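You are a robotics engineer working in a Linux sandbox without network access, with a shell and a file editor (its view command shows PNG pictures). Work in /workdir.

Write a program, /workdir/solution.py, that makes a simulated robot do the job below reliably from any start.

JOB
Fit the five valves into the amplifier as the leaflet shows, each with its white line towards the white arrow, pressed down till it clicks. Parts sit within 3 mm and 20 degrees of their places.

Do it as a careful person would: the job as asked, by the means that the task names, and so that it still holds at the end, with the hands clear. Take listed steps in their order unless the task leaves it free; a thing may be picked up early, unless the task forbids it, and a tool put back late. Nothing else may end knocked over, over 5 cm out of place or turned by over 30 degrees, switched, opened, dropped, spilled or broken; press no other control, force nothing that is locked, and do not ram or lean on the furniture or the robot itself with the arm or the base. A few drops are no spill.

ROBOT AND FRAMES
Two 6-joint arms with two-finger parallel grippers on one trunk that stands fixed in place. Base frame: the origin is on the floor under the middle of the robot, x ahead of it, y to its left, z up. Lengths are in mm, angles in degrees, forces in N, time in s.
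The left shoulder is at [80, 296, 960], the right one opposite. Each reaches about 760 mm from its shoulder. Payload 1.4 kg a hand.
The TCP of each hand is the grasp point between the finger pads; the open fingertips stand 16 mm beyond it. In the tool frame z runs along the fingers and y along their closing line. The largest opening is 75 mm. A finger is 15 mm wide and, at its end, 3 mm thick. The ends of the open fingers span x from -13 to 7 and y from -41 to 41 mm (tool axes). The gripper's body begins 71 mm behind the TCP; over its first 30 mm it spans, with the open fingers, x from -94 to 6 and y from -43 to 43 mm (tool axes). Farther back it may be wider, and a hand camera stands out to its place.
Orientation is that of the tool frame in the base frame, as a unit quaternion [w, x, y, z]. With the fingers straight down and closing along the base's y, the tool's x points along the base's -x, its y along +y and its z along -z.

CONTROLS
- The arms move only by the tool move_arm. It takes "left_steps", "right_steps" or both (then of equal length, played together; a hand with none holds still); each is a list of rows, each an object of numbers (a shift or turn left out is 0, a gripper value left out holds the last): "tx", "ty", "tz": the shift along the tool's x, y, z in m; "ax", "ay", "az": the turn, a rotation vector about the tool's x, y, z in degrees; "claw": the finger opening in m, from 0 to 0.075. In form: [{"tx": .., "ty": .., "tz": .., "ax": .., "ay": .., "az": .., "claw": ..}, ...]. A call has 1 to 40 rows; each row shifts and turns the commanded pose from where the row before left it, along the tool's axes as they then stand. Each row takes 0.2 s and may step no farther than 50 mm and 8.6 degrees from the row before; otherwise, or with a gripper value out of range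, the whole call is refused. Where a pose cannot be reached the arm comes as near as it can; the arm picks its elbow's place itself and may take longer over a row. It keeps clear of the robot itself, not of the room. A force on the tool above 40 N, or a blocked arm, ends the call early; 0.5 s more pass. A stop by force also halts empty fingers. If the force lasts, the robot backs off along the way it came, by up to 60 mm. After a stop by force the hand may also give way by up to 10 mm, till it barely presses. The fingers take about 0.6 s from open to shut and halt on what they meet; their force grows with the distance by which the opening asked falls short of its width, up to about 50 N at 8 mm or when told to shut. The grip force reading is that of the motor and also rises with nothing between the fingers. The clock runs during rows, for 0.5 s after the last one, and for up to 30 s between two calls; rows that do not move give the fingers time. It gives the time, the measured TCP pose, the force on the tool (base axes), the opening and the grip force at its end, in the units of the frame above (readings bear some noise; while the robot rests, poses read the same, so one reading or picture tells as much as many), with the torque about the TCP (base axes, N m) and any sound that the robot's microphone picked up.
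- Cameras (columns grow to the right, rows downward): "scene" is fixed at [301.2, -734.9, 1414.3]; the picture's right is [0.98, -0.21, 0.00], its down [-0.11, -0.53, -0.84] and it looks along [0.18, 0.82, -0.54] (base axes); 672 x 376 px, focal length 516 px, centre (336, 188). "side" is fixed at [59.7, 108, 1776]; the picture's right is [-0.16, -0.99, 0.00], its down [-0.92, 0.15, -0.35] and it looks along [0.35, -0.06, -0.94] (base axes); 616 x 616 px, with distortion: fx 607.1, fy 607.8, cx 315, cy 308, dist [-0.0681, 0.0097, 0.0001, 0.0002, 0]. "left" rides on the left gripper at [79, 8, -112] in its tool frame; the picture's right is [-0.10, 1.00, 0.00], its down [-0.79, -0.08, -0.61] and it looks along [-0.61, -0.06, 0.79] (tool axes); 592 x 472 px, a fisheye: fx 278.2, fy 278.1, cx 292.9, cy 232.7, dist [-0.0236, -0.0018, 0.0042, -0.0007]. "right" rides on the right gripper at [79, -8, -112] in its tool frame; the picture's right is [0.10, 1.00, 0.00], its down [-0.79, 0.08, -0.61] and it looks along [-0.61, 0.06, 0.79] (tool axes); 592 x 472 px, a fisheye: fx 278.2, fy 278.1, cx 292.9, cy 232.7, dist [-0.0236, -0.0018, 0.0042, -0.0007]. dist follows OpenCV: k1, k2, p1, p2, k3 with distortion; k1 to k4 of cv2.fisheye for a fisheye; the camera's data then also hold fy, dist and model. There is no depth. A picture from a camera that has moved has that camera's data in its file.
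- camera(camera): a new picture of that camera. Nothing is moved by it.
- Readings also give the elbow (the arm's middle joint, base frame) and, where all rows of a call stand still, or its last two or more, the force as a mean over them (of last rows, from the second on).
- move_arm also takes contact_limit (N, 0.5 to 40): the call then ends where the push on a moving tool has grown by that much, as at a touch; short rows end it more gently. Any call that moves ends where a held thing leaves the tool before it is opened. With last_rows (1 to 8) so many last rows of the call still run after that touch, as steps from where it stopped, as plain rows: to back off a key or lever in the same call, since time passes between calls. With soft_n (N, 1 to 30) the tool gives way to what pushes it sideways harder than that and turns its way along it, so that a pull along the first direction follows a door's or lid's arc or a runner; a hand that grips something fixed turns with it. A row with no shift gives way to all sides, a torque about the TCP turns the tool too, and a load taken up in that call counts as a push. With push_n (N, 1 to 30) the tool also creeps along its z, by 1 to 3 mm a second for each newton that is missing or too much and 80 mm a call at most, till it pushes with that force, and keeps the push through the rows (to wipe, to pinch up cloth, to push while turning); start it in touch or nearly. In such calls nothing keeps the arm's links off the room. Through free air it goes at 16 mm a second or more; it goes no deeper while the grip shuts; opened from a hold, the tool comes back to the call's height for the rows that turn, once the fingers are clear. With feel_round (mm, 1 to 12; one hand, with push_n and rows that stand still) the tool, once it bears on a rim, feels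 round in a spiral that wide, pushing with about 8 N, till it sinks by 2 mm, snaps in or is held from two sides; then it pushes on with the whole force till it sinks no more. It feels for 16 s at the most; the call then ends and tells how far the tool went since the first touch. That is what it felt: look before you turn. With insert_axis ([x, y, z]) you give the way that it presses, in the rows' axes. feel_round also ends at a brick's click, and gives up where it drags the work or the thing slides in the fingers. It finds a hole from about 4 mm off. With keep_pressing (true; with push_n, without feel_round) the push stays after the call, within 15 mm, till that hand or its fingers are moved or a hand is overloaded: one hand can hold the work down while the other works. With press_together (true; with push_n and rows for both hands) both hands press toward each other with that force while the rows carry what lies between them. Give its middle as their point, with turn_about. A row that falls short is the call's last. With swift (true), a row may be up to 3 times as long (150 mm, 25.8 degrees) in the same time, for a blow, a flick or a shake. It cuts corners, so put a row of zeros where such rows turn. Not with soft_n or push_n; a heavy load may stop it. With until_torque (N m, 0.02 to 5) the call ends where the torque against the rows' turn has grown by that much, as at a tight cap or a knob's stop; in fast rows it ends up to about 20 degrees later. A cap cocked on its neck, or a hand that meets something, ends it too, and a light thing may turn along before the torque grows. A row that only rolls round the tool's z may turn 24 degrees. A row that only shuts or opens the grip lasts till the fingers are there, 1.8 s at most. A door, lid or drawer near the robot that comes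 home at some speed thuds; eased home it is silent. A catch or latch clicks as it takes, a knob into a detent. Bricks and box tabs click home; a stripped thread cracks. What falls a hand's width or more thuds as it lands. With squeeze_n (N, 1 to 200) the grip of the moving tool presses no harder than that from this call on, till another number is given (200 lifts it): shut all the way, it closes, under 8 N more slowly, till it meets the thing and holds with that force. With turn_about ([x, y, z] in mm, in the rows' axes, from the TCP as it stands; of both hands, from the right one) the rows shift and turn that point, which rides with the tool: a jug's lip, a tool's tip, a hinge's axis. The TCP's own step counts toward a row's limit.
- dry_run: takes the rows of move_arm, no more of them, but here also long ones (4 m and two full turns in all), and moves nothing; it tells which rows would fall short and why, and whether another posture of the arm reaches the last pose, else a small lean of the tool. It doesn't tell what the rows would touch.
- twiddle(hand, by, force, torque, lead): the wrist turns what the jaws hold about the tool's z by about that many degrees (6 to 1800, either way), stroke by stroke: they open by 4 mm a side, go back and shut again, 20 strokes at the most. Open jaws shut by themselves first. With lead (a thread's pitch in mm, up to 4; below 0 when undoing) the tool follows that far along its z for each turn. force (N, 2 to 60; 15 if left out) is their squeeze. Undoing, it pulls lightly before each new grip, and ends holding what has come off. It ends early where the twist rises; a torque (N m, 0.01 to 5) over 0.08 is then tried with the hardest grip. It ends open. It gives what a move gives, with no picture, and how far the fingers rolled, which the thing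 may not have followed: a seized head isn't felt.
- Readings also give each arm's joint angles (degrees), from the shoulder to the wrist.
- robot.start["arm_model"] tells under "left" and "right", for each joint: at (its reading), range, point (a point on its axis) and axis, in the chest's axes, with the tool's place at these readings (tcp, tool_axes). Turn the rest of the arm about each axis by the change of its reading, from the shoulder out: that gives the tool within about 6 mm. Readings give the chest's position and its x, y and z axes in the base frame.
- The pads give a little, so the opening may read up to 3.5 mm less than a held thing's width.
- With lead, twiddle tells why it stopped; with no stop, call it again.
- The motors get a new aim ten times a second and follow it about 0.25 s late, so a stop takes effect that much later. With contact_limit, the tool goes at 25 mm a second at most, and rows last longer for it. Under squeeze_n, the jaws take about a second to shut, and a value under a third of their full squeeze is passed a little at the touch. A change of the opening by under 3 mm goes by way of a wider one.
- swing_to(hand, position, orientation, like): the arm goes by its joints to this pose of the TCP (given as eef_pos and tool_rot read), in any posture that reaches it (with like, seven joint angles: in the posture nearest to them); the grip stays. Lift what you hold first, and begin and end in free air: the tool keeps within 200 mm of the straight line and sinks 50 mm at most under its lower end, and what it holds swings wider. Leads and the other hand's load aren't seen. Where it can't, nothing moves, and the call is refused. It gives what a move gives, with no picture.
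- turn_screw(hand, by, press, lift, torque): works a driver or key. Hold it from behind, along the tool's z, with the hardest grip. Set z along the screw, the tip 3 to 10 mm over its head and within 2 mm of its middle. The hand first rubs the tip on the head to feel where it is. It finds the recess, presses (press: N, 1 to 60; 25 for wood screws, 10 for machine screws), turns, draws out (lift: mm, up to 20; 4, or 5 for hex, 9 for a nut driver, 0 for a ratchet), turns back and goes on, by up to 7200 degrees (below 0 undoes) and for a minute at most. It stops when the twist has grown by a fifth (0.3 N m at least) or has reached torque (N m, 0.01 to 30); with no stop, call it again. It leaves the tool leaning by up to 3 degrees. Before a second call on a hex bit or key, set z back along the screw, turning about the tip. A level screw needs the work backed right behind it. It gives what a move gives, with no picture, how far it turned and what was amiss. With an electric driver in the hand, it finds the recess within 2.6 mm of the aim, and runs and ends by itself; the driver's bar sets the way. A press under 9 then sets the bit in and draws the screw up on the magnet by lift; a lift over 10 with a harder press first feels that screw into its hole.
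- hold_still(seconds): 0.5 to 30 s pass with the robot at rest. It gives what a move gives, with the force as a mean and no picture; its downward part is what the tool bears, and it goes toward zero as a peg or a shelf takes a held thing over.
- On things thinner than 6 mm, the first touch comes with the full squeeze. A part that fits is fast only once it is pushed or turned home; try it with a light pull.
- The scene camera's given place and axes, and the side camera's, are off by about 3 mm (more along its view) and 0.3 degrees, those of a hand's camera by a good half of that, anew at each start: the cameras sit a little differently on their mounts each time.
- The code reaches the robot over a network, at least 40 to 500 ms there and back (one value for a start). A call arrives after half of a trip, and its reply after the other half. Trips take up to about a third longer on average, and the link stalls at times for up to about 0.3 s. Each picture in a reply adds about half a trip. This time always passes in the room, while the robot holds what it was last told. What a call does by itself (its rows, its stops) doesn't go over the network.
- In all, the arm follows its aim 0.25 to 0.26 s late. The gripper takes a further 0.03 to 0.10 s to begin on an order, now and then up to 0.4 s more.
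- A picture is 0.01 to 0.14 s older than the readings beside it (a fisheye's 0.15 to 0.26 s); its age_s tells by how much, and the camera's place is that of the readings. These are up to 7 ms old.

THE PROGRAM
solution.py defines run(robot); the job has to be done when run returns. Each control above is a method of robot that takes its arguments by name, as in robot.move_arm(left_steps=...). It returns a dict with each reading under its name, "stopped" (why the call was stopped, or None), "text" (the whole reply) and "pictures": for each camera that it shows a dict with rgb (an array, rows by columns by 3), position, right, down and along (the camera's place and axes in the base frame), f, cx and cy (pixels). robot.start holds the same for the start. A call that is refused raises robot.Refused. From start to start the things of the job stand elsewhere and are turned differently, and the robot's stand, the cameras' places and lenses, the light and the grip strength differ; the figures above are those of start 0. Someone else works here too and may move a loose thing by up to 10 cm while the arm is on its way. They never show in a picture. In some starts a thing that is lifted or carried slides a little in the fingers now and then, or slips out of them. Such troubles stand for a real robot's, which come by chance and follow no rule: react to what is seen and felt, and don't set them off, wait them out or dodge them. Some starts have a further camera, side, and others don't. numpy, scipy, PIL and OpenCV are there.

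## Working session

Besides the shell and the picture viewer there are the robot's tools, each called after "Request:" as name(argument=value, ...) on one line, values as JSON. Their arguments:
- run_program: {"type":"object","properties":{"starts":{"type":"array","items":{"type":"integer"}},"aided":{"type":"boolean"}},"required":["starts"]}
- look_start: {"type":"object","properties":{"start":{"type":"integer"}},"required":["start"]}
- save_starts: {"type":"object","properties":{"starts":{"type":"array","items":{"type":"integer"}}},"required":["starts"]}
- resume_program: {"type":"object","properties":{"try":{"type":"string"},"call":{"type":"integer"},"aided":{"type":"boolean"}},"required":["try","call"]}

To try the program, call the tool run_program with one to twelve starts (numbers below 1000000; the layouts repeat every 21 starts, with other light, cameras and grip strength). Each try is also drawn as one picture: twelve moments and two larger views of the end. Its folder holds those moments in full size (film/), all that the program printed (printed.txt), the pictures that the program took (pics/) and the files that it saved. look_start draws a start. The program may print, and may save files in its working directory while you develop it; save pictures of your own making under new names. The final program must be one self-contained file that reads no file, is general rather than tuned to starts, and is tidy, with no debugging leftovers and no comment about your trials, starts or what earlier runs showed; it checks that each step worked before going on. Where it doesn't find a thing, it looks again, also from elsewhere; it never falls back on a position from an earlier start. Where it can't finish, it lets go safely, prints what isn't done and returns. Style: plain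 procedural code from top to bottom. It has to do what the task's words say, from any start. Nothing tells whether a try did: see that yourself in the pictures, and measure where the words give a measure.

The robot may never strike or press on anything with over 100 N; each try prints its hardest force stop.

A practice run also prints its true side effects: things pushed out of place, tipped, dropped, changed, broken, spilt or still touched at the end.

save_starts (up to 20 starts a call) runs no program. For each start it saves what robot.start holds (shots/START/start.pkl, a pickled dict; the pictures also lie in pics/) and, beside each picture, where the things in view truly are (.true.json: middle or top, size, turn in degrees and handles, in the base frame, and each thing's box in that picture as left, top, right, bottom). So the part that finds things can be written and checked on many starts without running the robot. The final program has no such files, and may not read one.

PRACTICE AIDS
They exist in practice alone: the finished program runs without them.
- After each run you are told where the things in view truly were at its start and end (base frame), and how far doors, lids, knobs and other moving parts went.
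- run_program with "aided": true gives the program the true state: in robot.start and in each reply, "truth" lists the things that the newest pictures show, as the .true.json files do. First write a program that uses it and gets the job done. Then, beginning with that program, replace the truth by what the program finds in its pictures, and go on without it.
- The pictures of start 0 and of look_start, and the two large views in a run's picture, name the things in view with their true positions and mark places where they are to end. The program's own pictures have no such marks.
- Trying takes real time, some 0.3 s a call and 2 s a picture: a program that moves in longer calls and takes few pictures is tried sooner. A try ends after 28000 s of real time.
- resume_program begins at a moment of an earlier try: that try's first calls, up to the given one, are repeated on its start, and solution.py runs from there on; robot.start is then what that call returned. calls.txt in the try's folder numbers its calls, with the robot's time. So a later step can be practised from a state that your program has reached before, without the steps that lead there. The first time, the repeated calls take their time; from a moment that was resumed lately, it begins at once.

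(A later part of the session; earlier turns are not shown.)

```bash
cd /workdir; grep -n 'plain=' src/a_head.py | cut -c1-140; awk '/fill_socket 2/{f=1} f{print NR": "$0; n++} n>75{exit}' runs/028_start219/log.txt | sed -E 's/ +/ /g' | grep -vE ' pic | press [0-9]' | cut -c1-170
```

```text
29:        height=56, radius=10.5, width=19.8, grip=46, lying=(10.5, 0), tint=(-0.15, 0.15), plain=0.19,
34:        height=87, radius=16, width=27.6, grip=72, lying=(15, -2), tint=(0.25, 0.7), plain=0.35,
40:        height=108, radius=21.5, width=41, grip=74, lying=(22, 6), tint=(-0.15, 0.2), plain=0.35,
145: 409.7 fill_socket 2
146: 409.7 advance ('power', array([482. , 78.2, 760.8])) 2
147: 409.7 inspect left ('power', array([482. , 78.2, 760.8])) -27.8
149: 423.3 see po [488.8 84. 759.9] [ 0.1 -0.1] [0.47] True err [-3.5 -0.2 0.4] tilt 0 z 760 dyaw 0
150: 423.3 plan ('power', array([488.8, 84. , 759.9])) ..
151: 423.3 plan -> [4.3, 'right', 'az10/t35', None]
152: 423.3 inspect right ('power', array([488.8, 84. , 759.9])) 10.0
154: 443.4 see po [490.6 83.8 760.9] [-0. -0.6] [0.56] True err [-1.8 -0.9 1.4] tilt 0 z 760 dyaw 0
155: 443.4 plan ('power', array([490.6, 83.8, 760.9])) ..
156: 443.4 plan -> [4.4, 'right', 'az10/t35', None]
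157: 443.4 pick_up right ('power', array([490.6, 83.8, 760.9])) az10/t35
159: 453.6 see po [489.9 83.9 762.1] [-0.7 -0.5] [0.56] True err [-2.9 -0.7 2.6] tilt 0 z 760 dyaw -2
161: 458.5 see po [490. 83.6 761.4] [-0.7 -0.2] [0.53] True err [-2.9 -0.7 1.9] tilt 0 z 760 dyaw -2
163: 463.0 see po [490.4 83.7 761.1] [-0.7 -0.4] [0.55] True err [-2.5 -0.8 1.6] tilt 0 z 760 dyaw 0
165: 467.5 see po [490.2 83.7 760.9] [-0.4 -0.2] [0.55] True err [-2.4 -0.6 1.4] tilt 0 z 760 dyaw 0
167: 476.2 load [-37. 172.3 -33.2] ax [-0.1 0.2] ln -27 [0.64, 0.64] g [41.8 -0.8 61. ] w 27.9 err [-2. -0.6 1.5] tilt 1 z 790 dyaw -1
168: 476.2 plan_staging right ..
169: 476.2 plan_staging -> [9.1, '[420.5 -8.7 760. ]', '[-1. 0.3 0. ]']
170: 476.2 plan_insert right 2
171: 476.2 plan_insert -> [2.3, '[-1. 0. 0.]']
172: 476.2 insert right 2 [-1. 0. 0.]
174: 492.2 land right [525.7 -90.2 824.2] [-1. 0. 0.]
177: 492.2 load [-2.2 -2.5 22.6] ax [2.2 1.3] ln -1 [0.52, 0.52] g [41.9 -0.2 63.2] w 28.0 err [ 1.8 0.5 -0.8] tilt 2 z 847 dyaw -1
180: 499.9 load [-0.6 -1.1 10.3] ax [0.2 0.3] ln -0 [0.55, 0.55] g [41.9 -0.3 63. ] w 28.0 err [ 0.8 0.2 -1. ] tilt 1 z 835 dyaw -1
183: 506.1 load [ 0.5 -0.5 6.3] ax [0. 0.3] ln -1 [0.53, 0.53] g [42.3 -0.2 62.9] w 28.0 err [ 0.8 -0.2 -1. ] tilt 2 z 831 dyaw -2
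186: 511.1 load [ 1.4 -0.2 1.3] ax [-0.1 0.2] ln -1 [0.54, 0.54] g [42. -0.2 63. ] w 28.0 err [ 0.6 -0.1 -1. ] tilt 2 z 826 dyaw -2
189: 515.8 load [-0.7 -0.1 -2.7] ax [0.7 0.4] ln 0 [0.49, 0.49] g [42.5 -0.1 63.1] w 28.0 err [ 1.1 0.2 -1. ] tilt 1 z 822 dyaw -1
190: 515.8 press_home right [525.7 -90.2 824.2] [-1. 0. 0.]
199: 528.9 load [-0.6 -0.2 -8.1] ax [0.1 0.2] ln -180 [0.43, 0.43] g [42.5 0.1 62.6] w 28.0 err [ 0.8 0. -1.4] tilt 2 z 817 dyaw -180
200: 528.9 HEARD snap
201: 528.9 TEXT move_arm right hand out of reach, approached as far as the arm can: row 16 (row 16: joint 6 at its end (1 is at the shoulder); short by 2.0 mm and 5.0 deg
203: 537.4 let_go right 40.0
204: 542.9 sits_home right ('power', array([525.7, -90.2, 812.8]))
207: 559.8 sits_home -> True
208: 559.8 fill_socket 3
209: 559.8 advance ('power', array([307.7, 267.3, 762.3])) 3
210: 559.8 inspect left ('power', array([307.7, 267.3, 762.3])) -7.4
212: 575.1 see po [309.1 265.8 761.5] [-0.2 0.7] [0.56] False err [-5.6 -1.5 2. ] tilt 0 z 760 dyaw -10
214: 581.3 see po [307.5 265.8 761.7] [1.2 0.8] [0.51] False err [-6.2 -1.4 2.2] tilt 0 z 760 dyaw -10
215: 581.3 plan ('power', array([307.5, 265.8, 761.7])) ..
216: 581.3 plan -> [9.8, 'left', 'az-90/t35', None]
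217: 581.3 pick_up left ('power', array([307.5, 265.8, 761.7])) az-90/t35
219: 593.6 see po [309.5 264.2 760.8] [0.7 0.1] [0.56] True err [-4.5 -3.6 1.3] tilt 0 z 760 dyaw 2
```

```bash
cd /workdir && ls && wc -l src/*.py
```

```text
build.sh
e1.py
ed.py
edges.py
exp
ins.py
kin.py
lib.py
m.png
m1.png
m_a.txt
m_b.txt
m_leaf.png
m_scene.png
m_side.png
mock.py
mont.py
pics
runs
shots
sm.sh
solution.py
src
src_v1
src_v2
src_v3
src_v4
start0
summ.py
summ2.py
summ3.py
t1.pkl
t1.py
t10.py
t11.py
t12.py
t13.py
t14.py
t15.py
t16.pkl
t16.py
t17.pkl
t17.py
t18.py
t19.py
t2.py
t20.py
t21.py
t22.py
t23.py
t24.py
t25.py
t26.py
t27.pkl
t27.py
t28.py
t29.py
t3.py
t30.py
t31.pkl
t31.py
t32.py
t33.pkl
t33.py
t34.py
t35.py
t36.py
t37.py
t38.py
t39.py
t4.py
t40.py
t41.py
t42.py
t43.py
t44.py
t45.py
t46.py
t47.py
t48.py
t49.py
t5.py
t50.py
t51.pkl
t51.py
t52.py
t53.py
t54.py
t55.py
t56.py
t57.pkl
t57.py
t58.py
t59.py
t6.py
t60.py
t61.py
t62.py
t63.pkl
t63.py
t64.py
t65.py
t7.py
t8.py
t9.pkl
t9.py
vis.py
  108 src/a_head.py
  212 src/b_arms.py
  188 src/c_picture.py
  199 src/d_valve.py
  250 src/e_plan.py
  201 src/f_see.py
  231 src/g_act.py
   60 src/h_run.py
 1449 total
```

```bash
cd /workdir && cat src/a_head.py src/b_arms.py src/c_picture.py
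```

```text
"""Fit five valves into the amplifier, in the leaflet's order, white lines towards the arrows.

Lengths are in mm and angles in degrees, in the robot's base frame. All seeing is done with the
two hand cameras, by fitting outline models of the amplifier and the valves to their pictures.
"""
from itertools import product

import cv2
import numpy as np
from scipy.optimize import least_squares
from scipy.spatial.transform import Rotation

UP = np.array([0.0, 0.0, 1.0])
CAMERA = np.array([79.0, 0.0, -112.0])  # a hand's camera in its tool frame
SQUEEZE = 8  # fingers are told to shut only this far beyond a valve's width, so as not to flick one that slips
TABLE, RACK_TOP, RACK_SEAT, CHASSIS = 760.0, 788.0, 781.0, 812.8

# The sockets V1 to V5: the valve that the leaflet shows in each, and its place along the row.
ORDER = ["small", "small", "power", "power", "rectifier"]
SOCKET_Y = [100.0, 58.0, 8.0, -44.0, -97.0]
RING = {"small": (820.0, 11.5, 7.07), "power": (824.2, 16.1, 10.6), "rectifier": (824.2, 16.1, 10.6)}

# Each valve from its pins up. Outlines are (height, radius) along the glass, the getter dome, the base and the
# plates; rims are the circles of dome, mica discs and base. line is the white line on the side (from, to, radius,
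# half width), stripe its continuation over the top, and plain the evidence at which it counts as seen. tint is the
# range of the base's warmth, lying the height of the middle and the slope of the axis when it lies on its side.
SHAPE = {
    "small": dict(
        height=56, radius=10.5, width=19.8, grip=46, lying=(10.5, 0), tint=(-0.15, 0.15), plain=0.19,
        outlines=[[(9, 10.65), (46, 10.5), (50, 9.7), (54, 7)], [(47, 8.5), (50, 7.8), (53, 5)], [(21, 6.95), (35, 6.9)]],
        rims=[(45.8, 8.9), (37.6, 8.8), (18.7, 8.9), (7.5, 8.6)],
        line=(9.1, 45, 10.2, 1.35), stripe=[(47, 10.3), (50, 9.7), (52.3, 8.5), (54, 7), (55.2, 4.8)]),
    "power": dict(
        height=87, radius=16, width=27.6, grip=72, lying=(15, -2), tint=(0.25, 0.7), plain=0.35,
        outlines=[[(35, 14.6), (75, 14.3), (82, 11), (86, 5.6)], [(77.5, 13), (81, 10.4), (84.5, 6.6)],
                  [(13, 15.5), (33, 15.9)], [(45, 9.5), (60, 9.4)]],
        rims=[(78.3, 12.1), (66.6, 11.9), (39.4, 12), (32.6, 14.3), (13.2, 15.5)],
        line=(12.1, 32.6, 15.9, 2), stripe=[(78.5, 13), (82, 11), (84, 8.7), (86, 5.6), (86.7, 3)]),
    "rectifier": dict(
        height=108, radius=21.5, width=41, grip=74, lying=(22, 6), tint=(-0.15, 0.2), plain=0.35,
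        outlines=[[(35, 14.7), (48, 17.5), (62, 20.6), (72, 21.2), (84, 18.8), (94, 16.4), (101, 12.5)],
                  [(100, 12.5), (104, 9.3), (107, 6.4)], [(14, 15.7), (33, 15.7)], [(46, 11.8), (84, 11.6)]],
        rims=[(100.4, 12), (89.1, 12.3), (39.8, 11.5), (33.7, 14.6), (13.4, 15.4)],
        line=(12.7, 33.5, 16, 1.9), stripe=[(103, 11), (104.5, 9.5), (106, 7.5), (107.2, 5.2), (107.8, 3)]),
}


# ---------------------------------------------------------------- geometry

def spin(vector):
    """The rotation matrix of a rotation vector in degrees."""
    return Rotation.from_rotvec(np.array(vector, float), degrees=True).as_matrix()


def spin_of(matrix):
    return Rotation.from_matrix(matrix).as_rotvec(degrees=True)


def rx(angle):
    c, s = np.cos(np.radians(angle)), np.sin(np.radians(angle))
    return np.array([[1, 0, 0], [0, c, -s], [0, s, c]])


def ry(angle):
    c, s = np.cos(np.radians(angle)), np.sin(np.radians(angle))
    return np.array([[c, 0, s], [0, 1, 0], [-s, 0, c]])


def rz(angle):
    c, s = np.cos(np.radians(angle)), np.sin(np.radians(angle))
    return np.array([[c, -s, 0], [s, c, 0], [0, 0, 1]])


def unit(v):
    return v / (np.linalg.norm(v, axis=-1, keepdims=True) + 1e-9)


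def heading(angle):
    """The level unit vector (or vectors) of a compass angle."""
    a = np.radians(angle)
    return np.stack([np.cos(a), np.sin(a), 0 * a], -1)


def bearing(v):
    return np.degrees(np.arctan2(v[1], v[0]))


def wrap(angle):
    return (angle + 180) % 360 - 180


def tool(azimuth, tilt):
    """Fingers leaning from straight down towards the azimuth, closing level."""
    return rz(azimuth) @ ry(180 - tilt)


def azimuth_of(R):
    return bearing(R[:, 1]) - 90


def tilt_of(R):
    return np.degrees(np.arccos(np.clip(-R[2, 2], -1, 1)))


def align(a, b):
    """The smallest rotation that takes direction a to direction b."""
    normal = np.cross(a, b)
    return spin(unit(normal) * np.degrees(np.arctan2(np.linalg.norm(normal), a @ b)))


# ---------------------------------------------------------------- the arms

SIDE = {"left": 1, "right": -1}
LOWEST, HIGHEST = np.array([-148, -88, 24, -88, 2, -118]), np.array([173, 118, 153, 88, 178, 118])
STIFFNESS = np.array([80, 80, 80, 10, 10, 10])  # N m per radian
JOB = {}  # the robot, its newest readings, the arms, and all that has been found on the table


def forward(hand, q):
    """The tool's pose at six joint angles."""
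    s = SIDE[hand]
    R = rz(-s * q[0])
    p = (60, 300 * s, 960) + R @ (20, 0, 0)
    for bend, link in ((q[1], (0, 0, 264)), (q[2] - 90, (245, 0, 60)), (q[3], (74, 0, 0))):
        R = R @ ry(bend)
        p = p + R @ link
    R = R @ rz(s * (q[4] - 90)) @ rx(-s * q[5])
    return p + R @ (166.3, 0, -44), R @ ry(90)


def inverse(hand, p, R):
    """The joint angles for a pose of the tool; out of reach, those of the stretched arm."""
    s, upper, fore = SIDE[hand], 264, np.hypot(245, 60)
    wrist = p - R @ (44, 0, 166.3) - (60, 300 * s, 960)
    M = rz(-bearing(wrist)) @ R @ ry(-90)
    pitch, yaw = bearing((M[0, 0], -M[2, 0])), np.degrees(np.arcsin(np.clip(M[1, 0], -1, 1)))
    roll = bearing((rz(-yaw) @ ry(-pitch) @ M)[1:, 1])
    out = np.hypot(*wrist[:2]) - 20 - 74 * np.cos(np.radians(pitch))
    up = wrist[2] + 74 * np.sin(np.radians(pitch))
    d = np.clip(np.hypot(out, up), 40, upper + fore - 0.01)
    lift = bearing((up, out)) - np.degrees(np.arccos((upper ** 2 + d * d - fore ** 2) / (2 * upper * d)))
    elbow = 180 + bearing((245, 60)) - np.degrees(np.arccos((upper ** 2 + fore ** 2 - d * d) / (2 * upper * fore)))
    return np.array([-s * bearing(wrist), lift, elbow, pitch - lift - elbow + 90, 90 + s * yaw, -s * roll])


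def margin(q):
    """The degrees left to the nearest joint limit; those of the stretching elbow gain little reach, and count half."""
    return min(((q - LOWEST) * (1, 1, 0.5, 1, 1, 1)).min(), (HIGHEST - q).min())


def shoulder(arm):
    return np.array([60, 300 * SIDE[arm["hand"]], 960])


def reading(arm, name):
    return JOB["readings"][arm["hand"] + "_" + name]


def read_pose(arm):
    w, x, y, z = reading(arm, "tool_rot")
    return np.array(reading(arm, "eef_pos"), float), Rotation.from_quat([x, y, z, w]).as_matrix()


def read_joints(arm):
    return np.delete(reading(arm, "joint angles"), 2)


def play(q):
    """The degrees by which each joint trails its command; the shoulder's friction grows with its load."""
    return np.array([0.24, 0.85 + np.sin(np.radians(abs(q[1]))), 0.72, 0.72, 0.6, 0.55])


def true_pose(arm, q=None):
    """Where the tool really is: the readings, corrected by the arm's calibration and its latest sighting."""
    p, R = forward(arm["hand"], (read_joints(arm) if q is None else q) + arm["offsets"][:6])
    return p + arm["offsets"][6:] + arm["shift"], arm["twist"] @ R


def joints_for(arm, p, R):
    return inverse(arm["hand"], p - arm["offsets"][6:] - arm["shift"], arm["twist"].T @ R) - arm["offsets"][:6]


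def within_reach(arm, p, R):
    """Joint angles for a pose, which is drawn in if the arm would be too stretched, or out if too folded."""
    way = unit((shoulder(arm) - p) * (1, 1, 0)) * np.sign(90 - joints_for(arm, p, R)[2])
    for drawn in range(0, 200, 2):
        q = joints_for(arm, p + drawn * way, R)
        if LOWEST[2] + 12 < q[2] < HIGHEST[2] - 6:
            break
    return np.clip(q, LOWEST + 5, HIGHEST - 5)


def calibrate():
    """Fit the amplifier's place and each arm's joint offsets and base shift to all sightings so far."""
    amp, arms = JOB["amp"], JOB["arms"]

    def misfit(x):
        amp.update(xy=x[:2], yaw=x[2])
        parts = []
        for arm, offsets in zip(arms, x[3:].reshape(2, 9)):
            arm.update(offsets=offsets, shift=np.zeros(3), twist=np.eye(3))
            parts.append(offsets / (1, 1.5, 2, 2.5, 2.5, 2.5, 4, 4, 4))
            for q, place, attitude in arm["sightings"]:
                p, R = true_pose(arm, q)
                parts += [(p - on_amp(amp, place)) / 3, spin_of(R @ (rz(x[2]) @ attitude).T)]
        return np.concatenate(parts)

    guess = np.r_[amp["xy"], amp["yaw"], arms[0]["offsets"], arms[1]["offsets"]]
    misfit(least_squares(misfit, guess, loss="soft_l1", f_scale=2, x_scale="jac", max_nfev=8).x)


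def play_rows(arm, rows, **options):
    """Run rows of one arm; False if it fell short, or if the robot stopped, which resets the aim of both arms."""
    for i in range(0, len(rows), 40):
        JOB["readings"] = JOB["robot"].move_arm(**{arm["hand"] + "_steps": rows[i:i + 40]}, **options)
        JOB["clicked"] |= "snap" in str(JOB["readings"].get("heard"))
        if JOB["readings"]["stopped"] or "out of reach" in JOB["readings"]["text"]:
            for each in JOB["arms"] if JOB["readings"]["stopped"] else [arm]:
                each.update(aim=read_pose(each), adrift=True)
            return False
    return True


def command(arm, path, rest=3):
    """Aim at joint angles one after the other, and rest at the last."""
    rows = []
    for q in path:
        (p0, R0), (p, R) = arm["aim"], forward(arm["hand"], q)
        turn = spin_of(R0.T @ R)
        n = 1 + int(max(np.linalg.norm(p - p0) / 45, np.linalg.norm(turn) / 8))
        for i in range(n):
            shift = (p - p0) @ R0 @ spin(turn * i / n) / n / 1000
            rows.append(dict(zip(("tx", "ty", "tz", "ax", "ay", "az"), map(float, [*shift, *turn / n]))))
        arm["aim"] = (p, R)
    return play_rows(arm, rows + [{}] * rest)


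def follow(arm, path, rest=3):
    """Go through joint angles, leading each joint by its play so that it really gets there."""
    way = np.clip(np.diff([read_joints(arm), *path], axis=0) / 0.08, -1, 1)
    if not command(arm, path + arm["trim"] + play(path[-1]) * way, rest):
        return False
    missed = path[-1] - read_joints(arm)
    if rest and np.abs(missed).max() < 1:
        arm["trim"] = np.clip(arm["trim"] + 0.15 * missed * np.abs(way[-1]), -0.6, 0.6)
    return True


def straight(arm, start, end, pace):
    """Joint angles along the straight line between two poses."""
    (p0, R0), (p, R) = start, end
    turn = spin_of(R @ R0.T)
    n = 1 + int(max(np.linalg.norm(p - p0) / pace, np.linalg.norm(turn) * 4 / pace))
    return [within_reach(arm, p0 + s * (p - p0), spin(s * turn) @ R0) for s in np.arange(1, n + 1) / n]


def glide(arm, p, R, pace=8, tries=1):
    """Go straight to a pose nearby; further tries take out what the readings show to be left."""
    for _ in range(tries):
        if not follow(arm, np.array(straight(arm, true_pose(arm), (p, R), pace))):
            return False
        if np.linalg.norm(true_pose(arm)[0] - p) < 0.6:
            break
    return True


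def rise(arm, height, pace=8):
    p, R = true_pose(arm)
    return glide(arm, p + height * UP, R, pace)


def travel(arm, p, R):
    """Go up, across and down to a pose, no higher than what stands in between asks for."""
    start, things = true_pose(arm), obstacles(stray=0 if arm["load"] else 80)
    for level in np.arange(max(start[0][2], p[2]), 1100, 15).tolist() + [1100]:
        top, over = (np.r_[start[0][:2], level], start[1]), (np.r_[p[:2], level], R)
        a, b = within_reach(arm, *top), within_reach(arm, *over)
        across = np.linspace(a, b, 2 + int(np.max(np.abs(b - a) / (3.5, 3.5, 3.5, 6, 6, 6))))
        points = np.vstack([hand_points(arm, reading(arm, "gripper_width")), load_points(arm)])
        if all(clearance(points, *true_pose(arm, q), things) > 20 for q in across):
            break
    if not follow(arm, np.array(straight(arm, start, top, 20)), rest=0):
        return False
    if arm["adrift"]:
        # After a stop the robot's aim is known only roughly; a swing sets it anew.
        x, y, z, w = Rotation.from_matrix(arm["aim"][1]).as_quat().tolist()
        try:
            JOB["readings"] = JOB["robot"].swing_to(hand=arm["hand"], position=arm["aim"][0].tolist(), orientation=[w, x, y, z])
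            arm["adrift"] = False
        except JOB["robot"].Refused:
            pass
    return follow(arm, np.array([*across[1:], *straight(arm, over, (p, R), 15)]))


def park(arm):
    side = SIDE[arm["hand"]]
    p = np.array([330.0, 440 * side, 1030])
    return np.linalg.norm(true_pose(arm)[0] - p) < 50 or travel(arm, p, tool(25 * side, 25))


def set_opening(arm, width):
    return play_rows(arm, [{"claw": float(min(width, 75)) / 1000}] * 6, squeeze_n=40)


def leaning(arm, q, force):
    """The aim at which the soft joints, held at q, press down with this force (N)."""
    p = forward(arm["hand"], q)[0]
    levers = np.array([forward(arm["hand"], q + np.degrees(1e-4) * e)[0] - p for e in np.eye(6)]) / 0.1
    return q + np.degrees(levers @ -UP * force / STIFFNESS)


def bend(arm, q, force):
    """The angle by which the aim strays from the tool when it presses down; from about 20 the robot soon stops."""
    return np.linalg.norm(spin_of(forward(arm["hand"], leaning(arm, q, force))[1] @ forward(arm["hand"], q)[1].T))


def sinking(arm, p, R):
    """The aim that makes the hand sink to a pose, with the joints' play taken up."""
    q = joints_for(arm, p, R)
    return q + arm["trim"] + play(q) * np.clip((q - joints_for(arm, p + UP, R)) / 0.04, -1, 1)

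# ---------------------------------------------------------------- pictures

def project(cam, points):
    d = (points - cam["p"]) @ cam["R"]
    r = np.hypot(d[..., 0], d[..., 1]) + 1e-9
    t = np.arctan2(r, d[..., 2])
    k, t2 = cam["k"], np.minimum(t * t, 2.0)
    scale = t * (1 + t2 * (k[0] + t2 * (k[1] + t2 * (k[2] + t2 * k[3])))) / r
    return d[..., :2] * scale[..., None] * cam["f"] + cam["c"]


def sample(image, uv):
    """The image's values at pixel positions (rows of them); zero outside."""
    uv = uv.astype(np.float32)
    return np.concatenate([cv2.remap(image, uv[i:i + 30000], None, cv2.INTER_LINEAR)
                           for i in range(0, len(uv), 30000)])


def blur(image, sigma):
    return cv2.GaussianBlur(image, (0, 0), sigma)


def slopes(image):
    return np.dstack([cv2.Scharr(image, cv2.CV_32F, 1, 0), cv2.Scharr(image, cv2.CV_32F, 0, 1)]) / 32


def moved(cam, shift, turn, about):
    Q = spin(turn)
    return dict(cam, p=Q @ (cam["p"] - about) + about + shift, R=Q @ cam["R"])


def finger_points(opening, side, steps):
    """Points along the four edges of a finger, in the tool frame."""
    return np.array([(x, side * (opening / 2 + y), 16 - 64 * s) for s in np.linspace(0, 1, steps)
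                     for x in (7 - 3 * s, -13 - 52 * s) for y in (0, 3 + 27 * s)])


def hand_parts(opening):
    """The corners of the two fingers, the gripper's body and its camera, in the tool frame."""
    body = [(x, y, z) for x in (-94, 6) for y in np.linspace(-75, 75, 7) for z in (-71, -110)]
    camera = [(x, y, z) for x in (0, 100) for y in (-28, 28) for z in (-100, -140)]
    return [finger_points(opening, 1, 5), finger_points(opening, -1, 5), np.array(body), np.array(camera)]


def hide(cam, parts):
    """Leave out of a picture what lies within the hulls of these sets of points."""
    free = np.ones(cam["free"].shape, np.uint8)
    for part in parts:
        cv2.fillConvexPoly(free, cv2.convexHull(project(cam, part).astype(np.int32)), 0)
    cam["free"] = cam["free"] * cv2.erode(free, np.ones((3, 3)), borderValue=0)
    cam["clear"] = cv2.erode(cam["free"], np.ones((7, 7)))


def develop(picture, tcp, rot, opening):
    """A camera record with the maps that the models are fitted to."""
    u, _, v = np.linalg.svd(np.array([picture["right"], picture["down"], picture["along"]], float).T)
    cam = dict(p=np.array(picture["position"], float), R=u @ v, k=picture["dist"], tcp=tcp,
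               f=np.array([picture["f"], picture["fy"]]), c=np.array([picture["cx"], picture["cy"]]))
    rgb = blur(picture["rgb"].astype(np.float32), 0.6)
    cam["free"] = cv2.circle(np.zeros(rgb.shape[:2], np.float32), [int(x) for x in cam["c"]], 291, 1, -1)
    hide(cam, [part @ rot.T + tcp for part in hand_parts(opening)[:3]])
    cam["grey"] = rgb.mean(2)
    cam["light"] = np.log(cam["grey"] + 12)
    cam["warmth"] = blur((rgb[..., 0] - rgb[..., 2]) / (rgb[..., 0] + rgb[..., 2] + 10), 0.5)
    cam["warmth"] -= np.median(cam["warmth"][(cam["free"] == 0) & (cam["grey"] > 20)])  # the hand itself is neutral grey
    # Edge strength by direction, as a doubled angle, so that an edge counts whichever side is brighter.
    level = ((cam["grey"] + 12) / blur(cam["grey"] + 12, 2.0))[..., None]
    g = np.stack([slopes(cam["light"]) * level, 3.5 * slopes(cam["warmth"]) * level ** 2])
    energy = (g ** 2).sum((0, 3))
    field = np.dstack([(g[..., 0] ** 2 - g[..., 1] ** 2).sum(0), 2 * (g[..., 0] * g[..., 1]).sum(0)])
    cam["edges"] = field * (cam["free"] / (energy * 0.5 + blur(energy, 2.0) + 0.03 ** 2))[..., None]
    return cam


def from_above(cam, image, low, high, z, step):
    """The image laid on a level plane: rows along x, columns along y."""
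    x, y = np.meshgrid(np.arange(low[0], high[0], step), np.arange(low[1], high[1], step), indexing="ij")
    return sample(image, project(cam, np.dstack([x, y, np.full(x.shape, z)])))


# ---------------------------------------------------------------- the amplifier

def on_amp(amp, local):
    """Base-frame points from points given by the row of sockets (x back, y along it, z as in the base)."""
    return np.asarray(local, float) @ rz(amp["yaw"]).T + (*amp["xy"], 0)


def socket_top(amp, index):
    return on_amp(amp, (0, SOCKET_Y[index], RING[ORDER[index]][0]))


def socket_hull(amp, index):
    top, outer, _ = RING[ORDER[index]]
    return np.vstack([on_amp(amp, (0, SOCKET_Y[index], z)) + (outer + 0.7) * heading(np.arange(0, 360, 30)) for z in (CHASSIS, top)])


def amp_edges(amp, eye):
    """Rows of (point, direction along the edge, direction to its brighter side) seen from the eye."""
    def arc(centre, radius, angles, sign):
        return np.hstack([centre + radius * heading(angles), heading(angles + 90), sign * heading(angles)])

    def segment(a, b, n, bright):
        a, b = np.array(a), np.array(b)
        along = np.linspace(0.2, 0.8, n)[:, None] * (b - a)
        return np.hstack([a + along, np.tile([*unit(b - a), *bright], (n, 1))])

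    eye = (eye - (*amp["xy"], 0)) @ rz(amp["yaw"])
    rows = [segment((-38.5, -195, 809.5), (-38.5, 195, 809.5), 24, (0, 0, -1))]
    for i, y in enumerate(SOCKET_Y):
        top, outer, bore = RING[ORDER[i]]
        facing = bearing(eye - (0, y, 0))
        rows.append(arc((0, y, CHASSIS), outer, facing + np.arange(-75, 76, 15), -1))
        if i >= amp["filled"]:
            rows.append(arc((0, y, top), outer, facing + np.arange(0, 360, 15), -1))
            rows.append(arc((0, y, top), bore, facing + np.arange(0, 360, 20), 1))
        tip, left, right = (-18.4, y, CHASSIS), (-34.3, y + 5.3, CHASSIS), (-34.3, y - 5.3, CHASSIS)
        rows += [segment(tip, left, 5, (0, -1, 0)), segment(tip, right, 5, (0, 1, 0)),
                 segment(left, right, 3, (1, 0, 0))]
    rows, turn = np.vstack(rows), rz(amp["yaw"]).T
    return on_amp(amp, rows[:, :3]), rows[:, 3:6] @ turn, rows[:, 6:] @ turn


def edge_normals(cam, points, along, bright):
    uv = project(cam, points)
    normal = unit(project(cam, points + 0.1 * along) - uv)[:, ::-1] * (-1, 1)
    return uv, normal * np.sign(((project(cam, points + 0.1 * bright) - uv) * normal).sum(1))[:, None]


def register(cam, amp, valves, reach):
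    """The camera, moved to where the amplifier's edges say it is, and the share of them that fit."""
    model = amp_edges(amp, cam["p"])
    uv, normal = edge_normals(cam, *model)
    seen = sample(cam["free"], uv[None])[0] > 0.99
    for valve in valves:
        seen &= sight_gap(cam["p"], valve, model[0]) > 0
    if seen.sum() < 60:
        return cam, 0.0
    model, uv, normal = [m[seen] for m in model], uv[seen], normal[seen]
    g = slopes(cam["light"])
    g = blur(g / (np.linalg.norm(g, axis=2, keepdims=True) + 0.04), 1.2) * cam["free"][..., None]
    shifts, middle, best = np.mgrid[-reach:reach:1.5, -reach:reach:1.5].reshape(2, -1).T, uv.mean(0), -np.inf
    for roll in np.arange(-1, 1.1, 0.25 if reach > 20 else 1) * reach / 10:
        for size in 1 + np.arange(-1, 1.1, 0.5 if reach > 20 else 1) * reach / 800:
            posed = middle + size * (uv - middle) @ rz(roll)[:2, :2]
            match = np.einsum("spk,pk->s", sample(g, posed[::2] + shifts[:, None]), normal[::2])
            if match.max() > best:
                best, target = match.max(), posed + shifts[match.argmax()]
    weight, x = np.ones(len(uv)), np.zeros(6)

    def misfit(x):
        off = project(moved(cam, x[:3], x[3:], cam["tcp"]), model[0]) - target
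        return np.r_[(off * normal).sum(1) * weight, x[:3] / 12, x[3:] / 3]

    x = least_squares(misfit, x).x
    for search in (4, 3, 2, 1.5, 1.5):
        uv, normal = edge_normals(moved(cam, x[:3], x[3:], cam["tcp"]), *model)
        steps = np.arange(-search - 1.5, search + 1.51, 0.25)
        profile = sample(cam["grey"], uv[:, None] + steps[:, None] * normal[:, None])
        rise, steps = profile[:, 4:] - profile[:, :-4], steps[2:-2]
        peak = (rise * np.exp(-0.5 * (steps / (search + 0.5)) ** 2)).argmax(1)
        height = rise[np.arange(len(uv)), peak]
        top = (np.maximum(rise - 0.6 * height[:, None], 0) + 1e-9) * (np.abs(steps - steps[peak, None]) <= 1.25)
        target, weight = uv + normal * (top @ steps / top.sum(1))[:, None], height > 4
        x = least_squares(misfit, x, loss="cauchy", f_scale=0.2 + 0.2 * search, max_nfev=12).x
    fitted = dict(moved(cam, x[:3], x[3:], cam["tcp"]), tcp=cam["tcp"] + x[:3], share=seen.mean())
    return fitted, np.mean(weight & (np.abs(misfit(x)[:-6]) < 0.6))


def spot_amp(cam):
    """Search a picture for the row of five white rings."""
    low, best = np.array([350.0, -450.0]), (-1, None)
    plan = from_above(cam, cam["light"], low, (850, 300), 821, 2)
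    plan = np.minimum(cv2.morphologyEx(plan, cv2.MORPH_TOPHAT, np.ones((7, 7))), 0.5)
    plan *= from_above(cam, cam["free"], low, (850, 300), 821, 2)
    for yaw in range(-40, 41, 4):
        for size in (0.88, 0.92, 0.96, 1, 1.04, 1.08, 1.12):
            pattern = np.zeros((141, 141), np.float32)
            for y, kind in zip(SOCKET_Y, ORDER):
                centre = [int(round(v)) for v in 70 + size * y / 2 * heading(yaw + 90)[1::-1]]
                for radius, value in ((RING[kind][1] + 8, -0.4), (RING[kind][1], 1.2), (RING[kind][2] - 1, -1)):
                    cv2.circle(pattern, centre, int(round(size * radius / 2)), value, -1)
            match = cv2.filter2D(plan, -1, pattern / np.abs(pattern).sum())
            if match.max() > best[0]:
                xy = low + 2 * np.array(np.unravel_index(match.argmax(), match.shape))
                best = (match.max(), dict(xy=xy, yaw=float(yaw)))
    return best[1]
```

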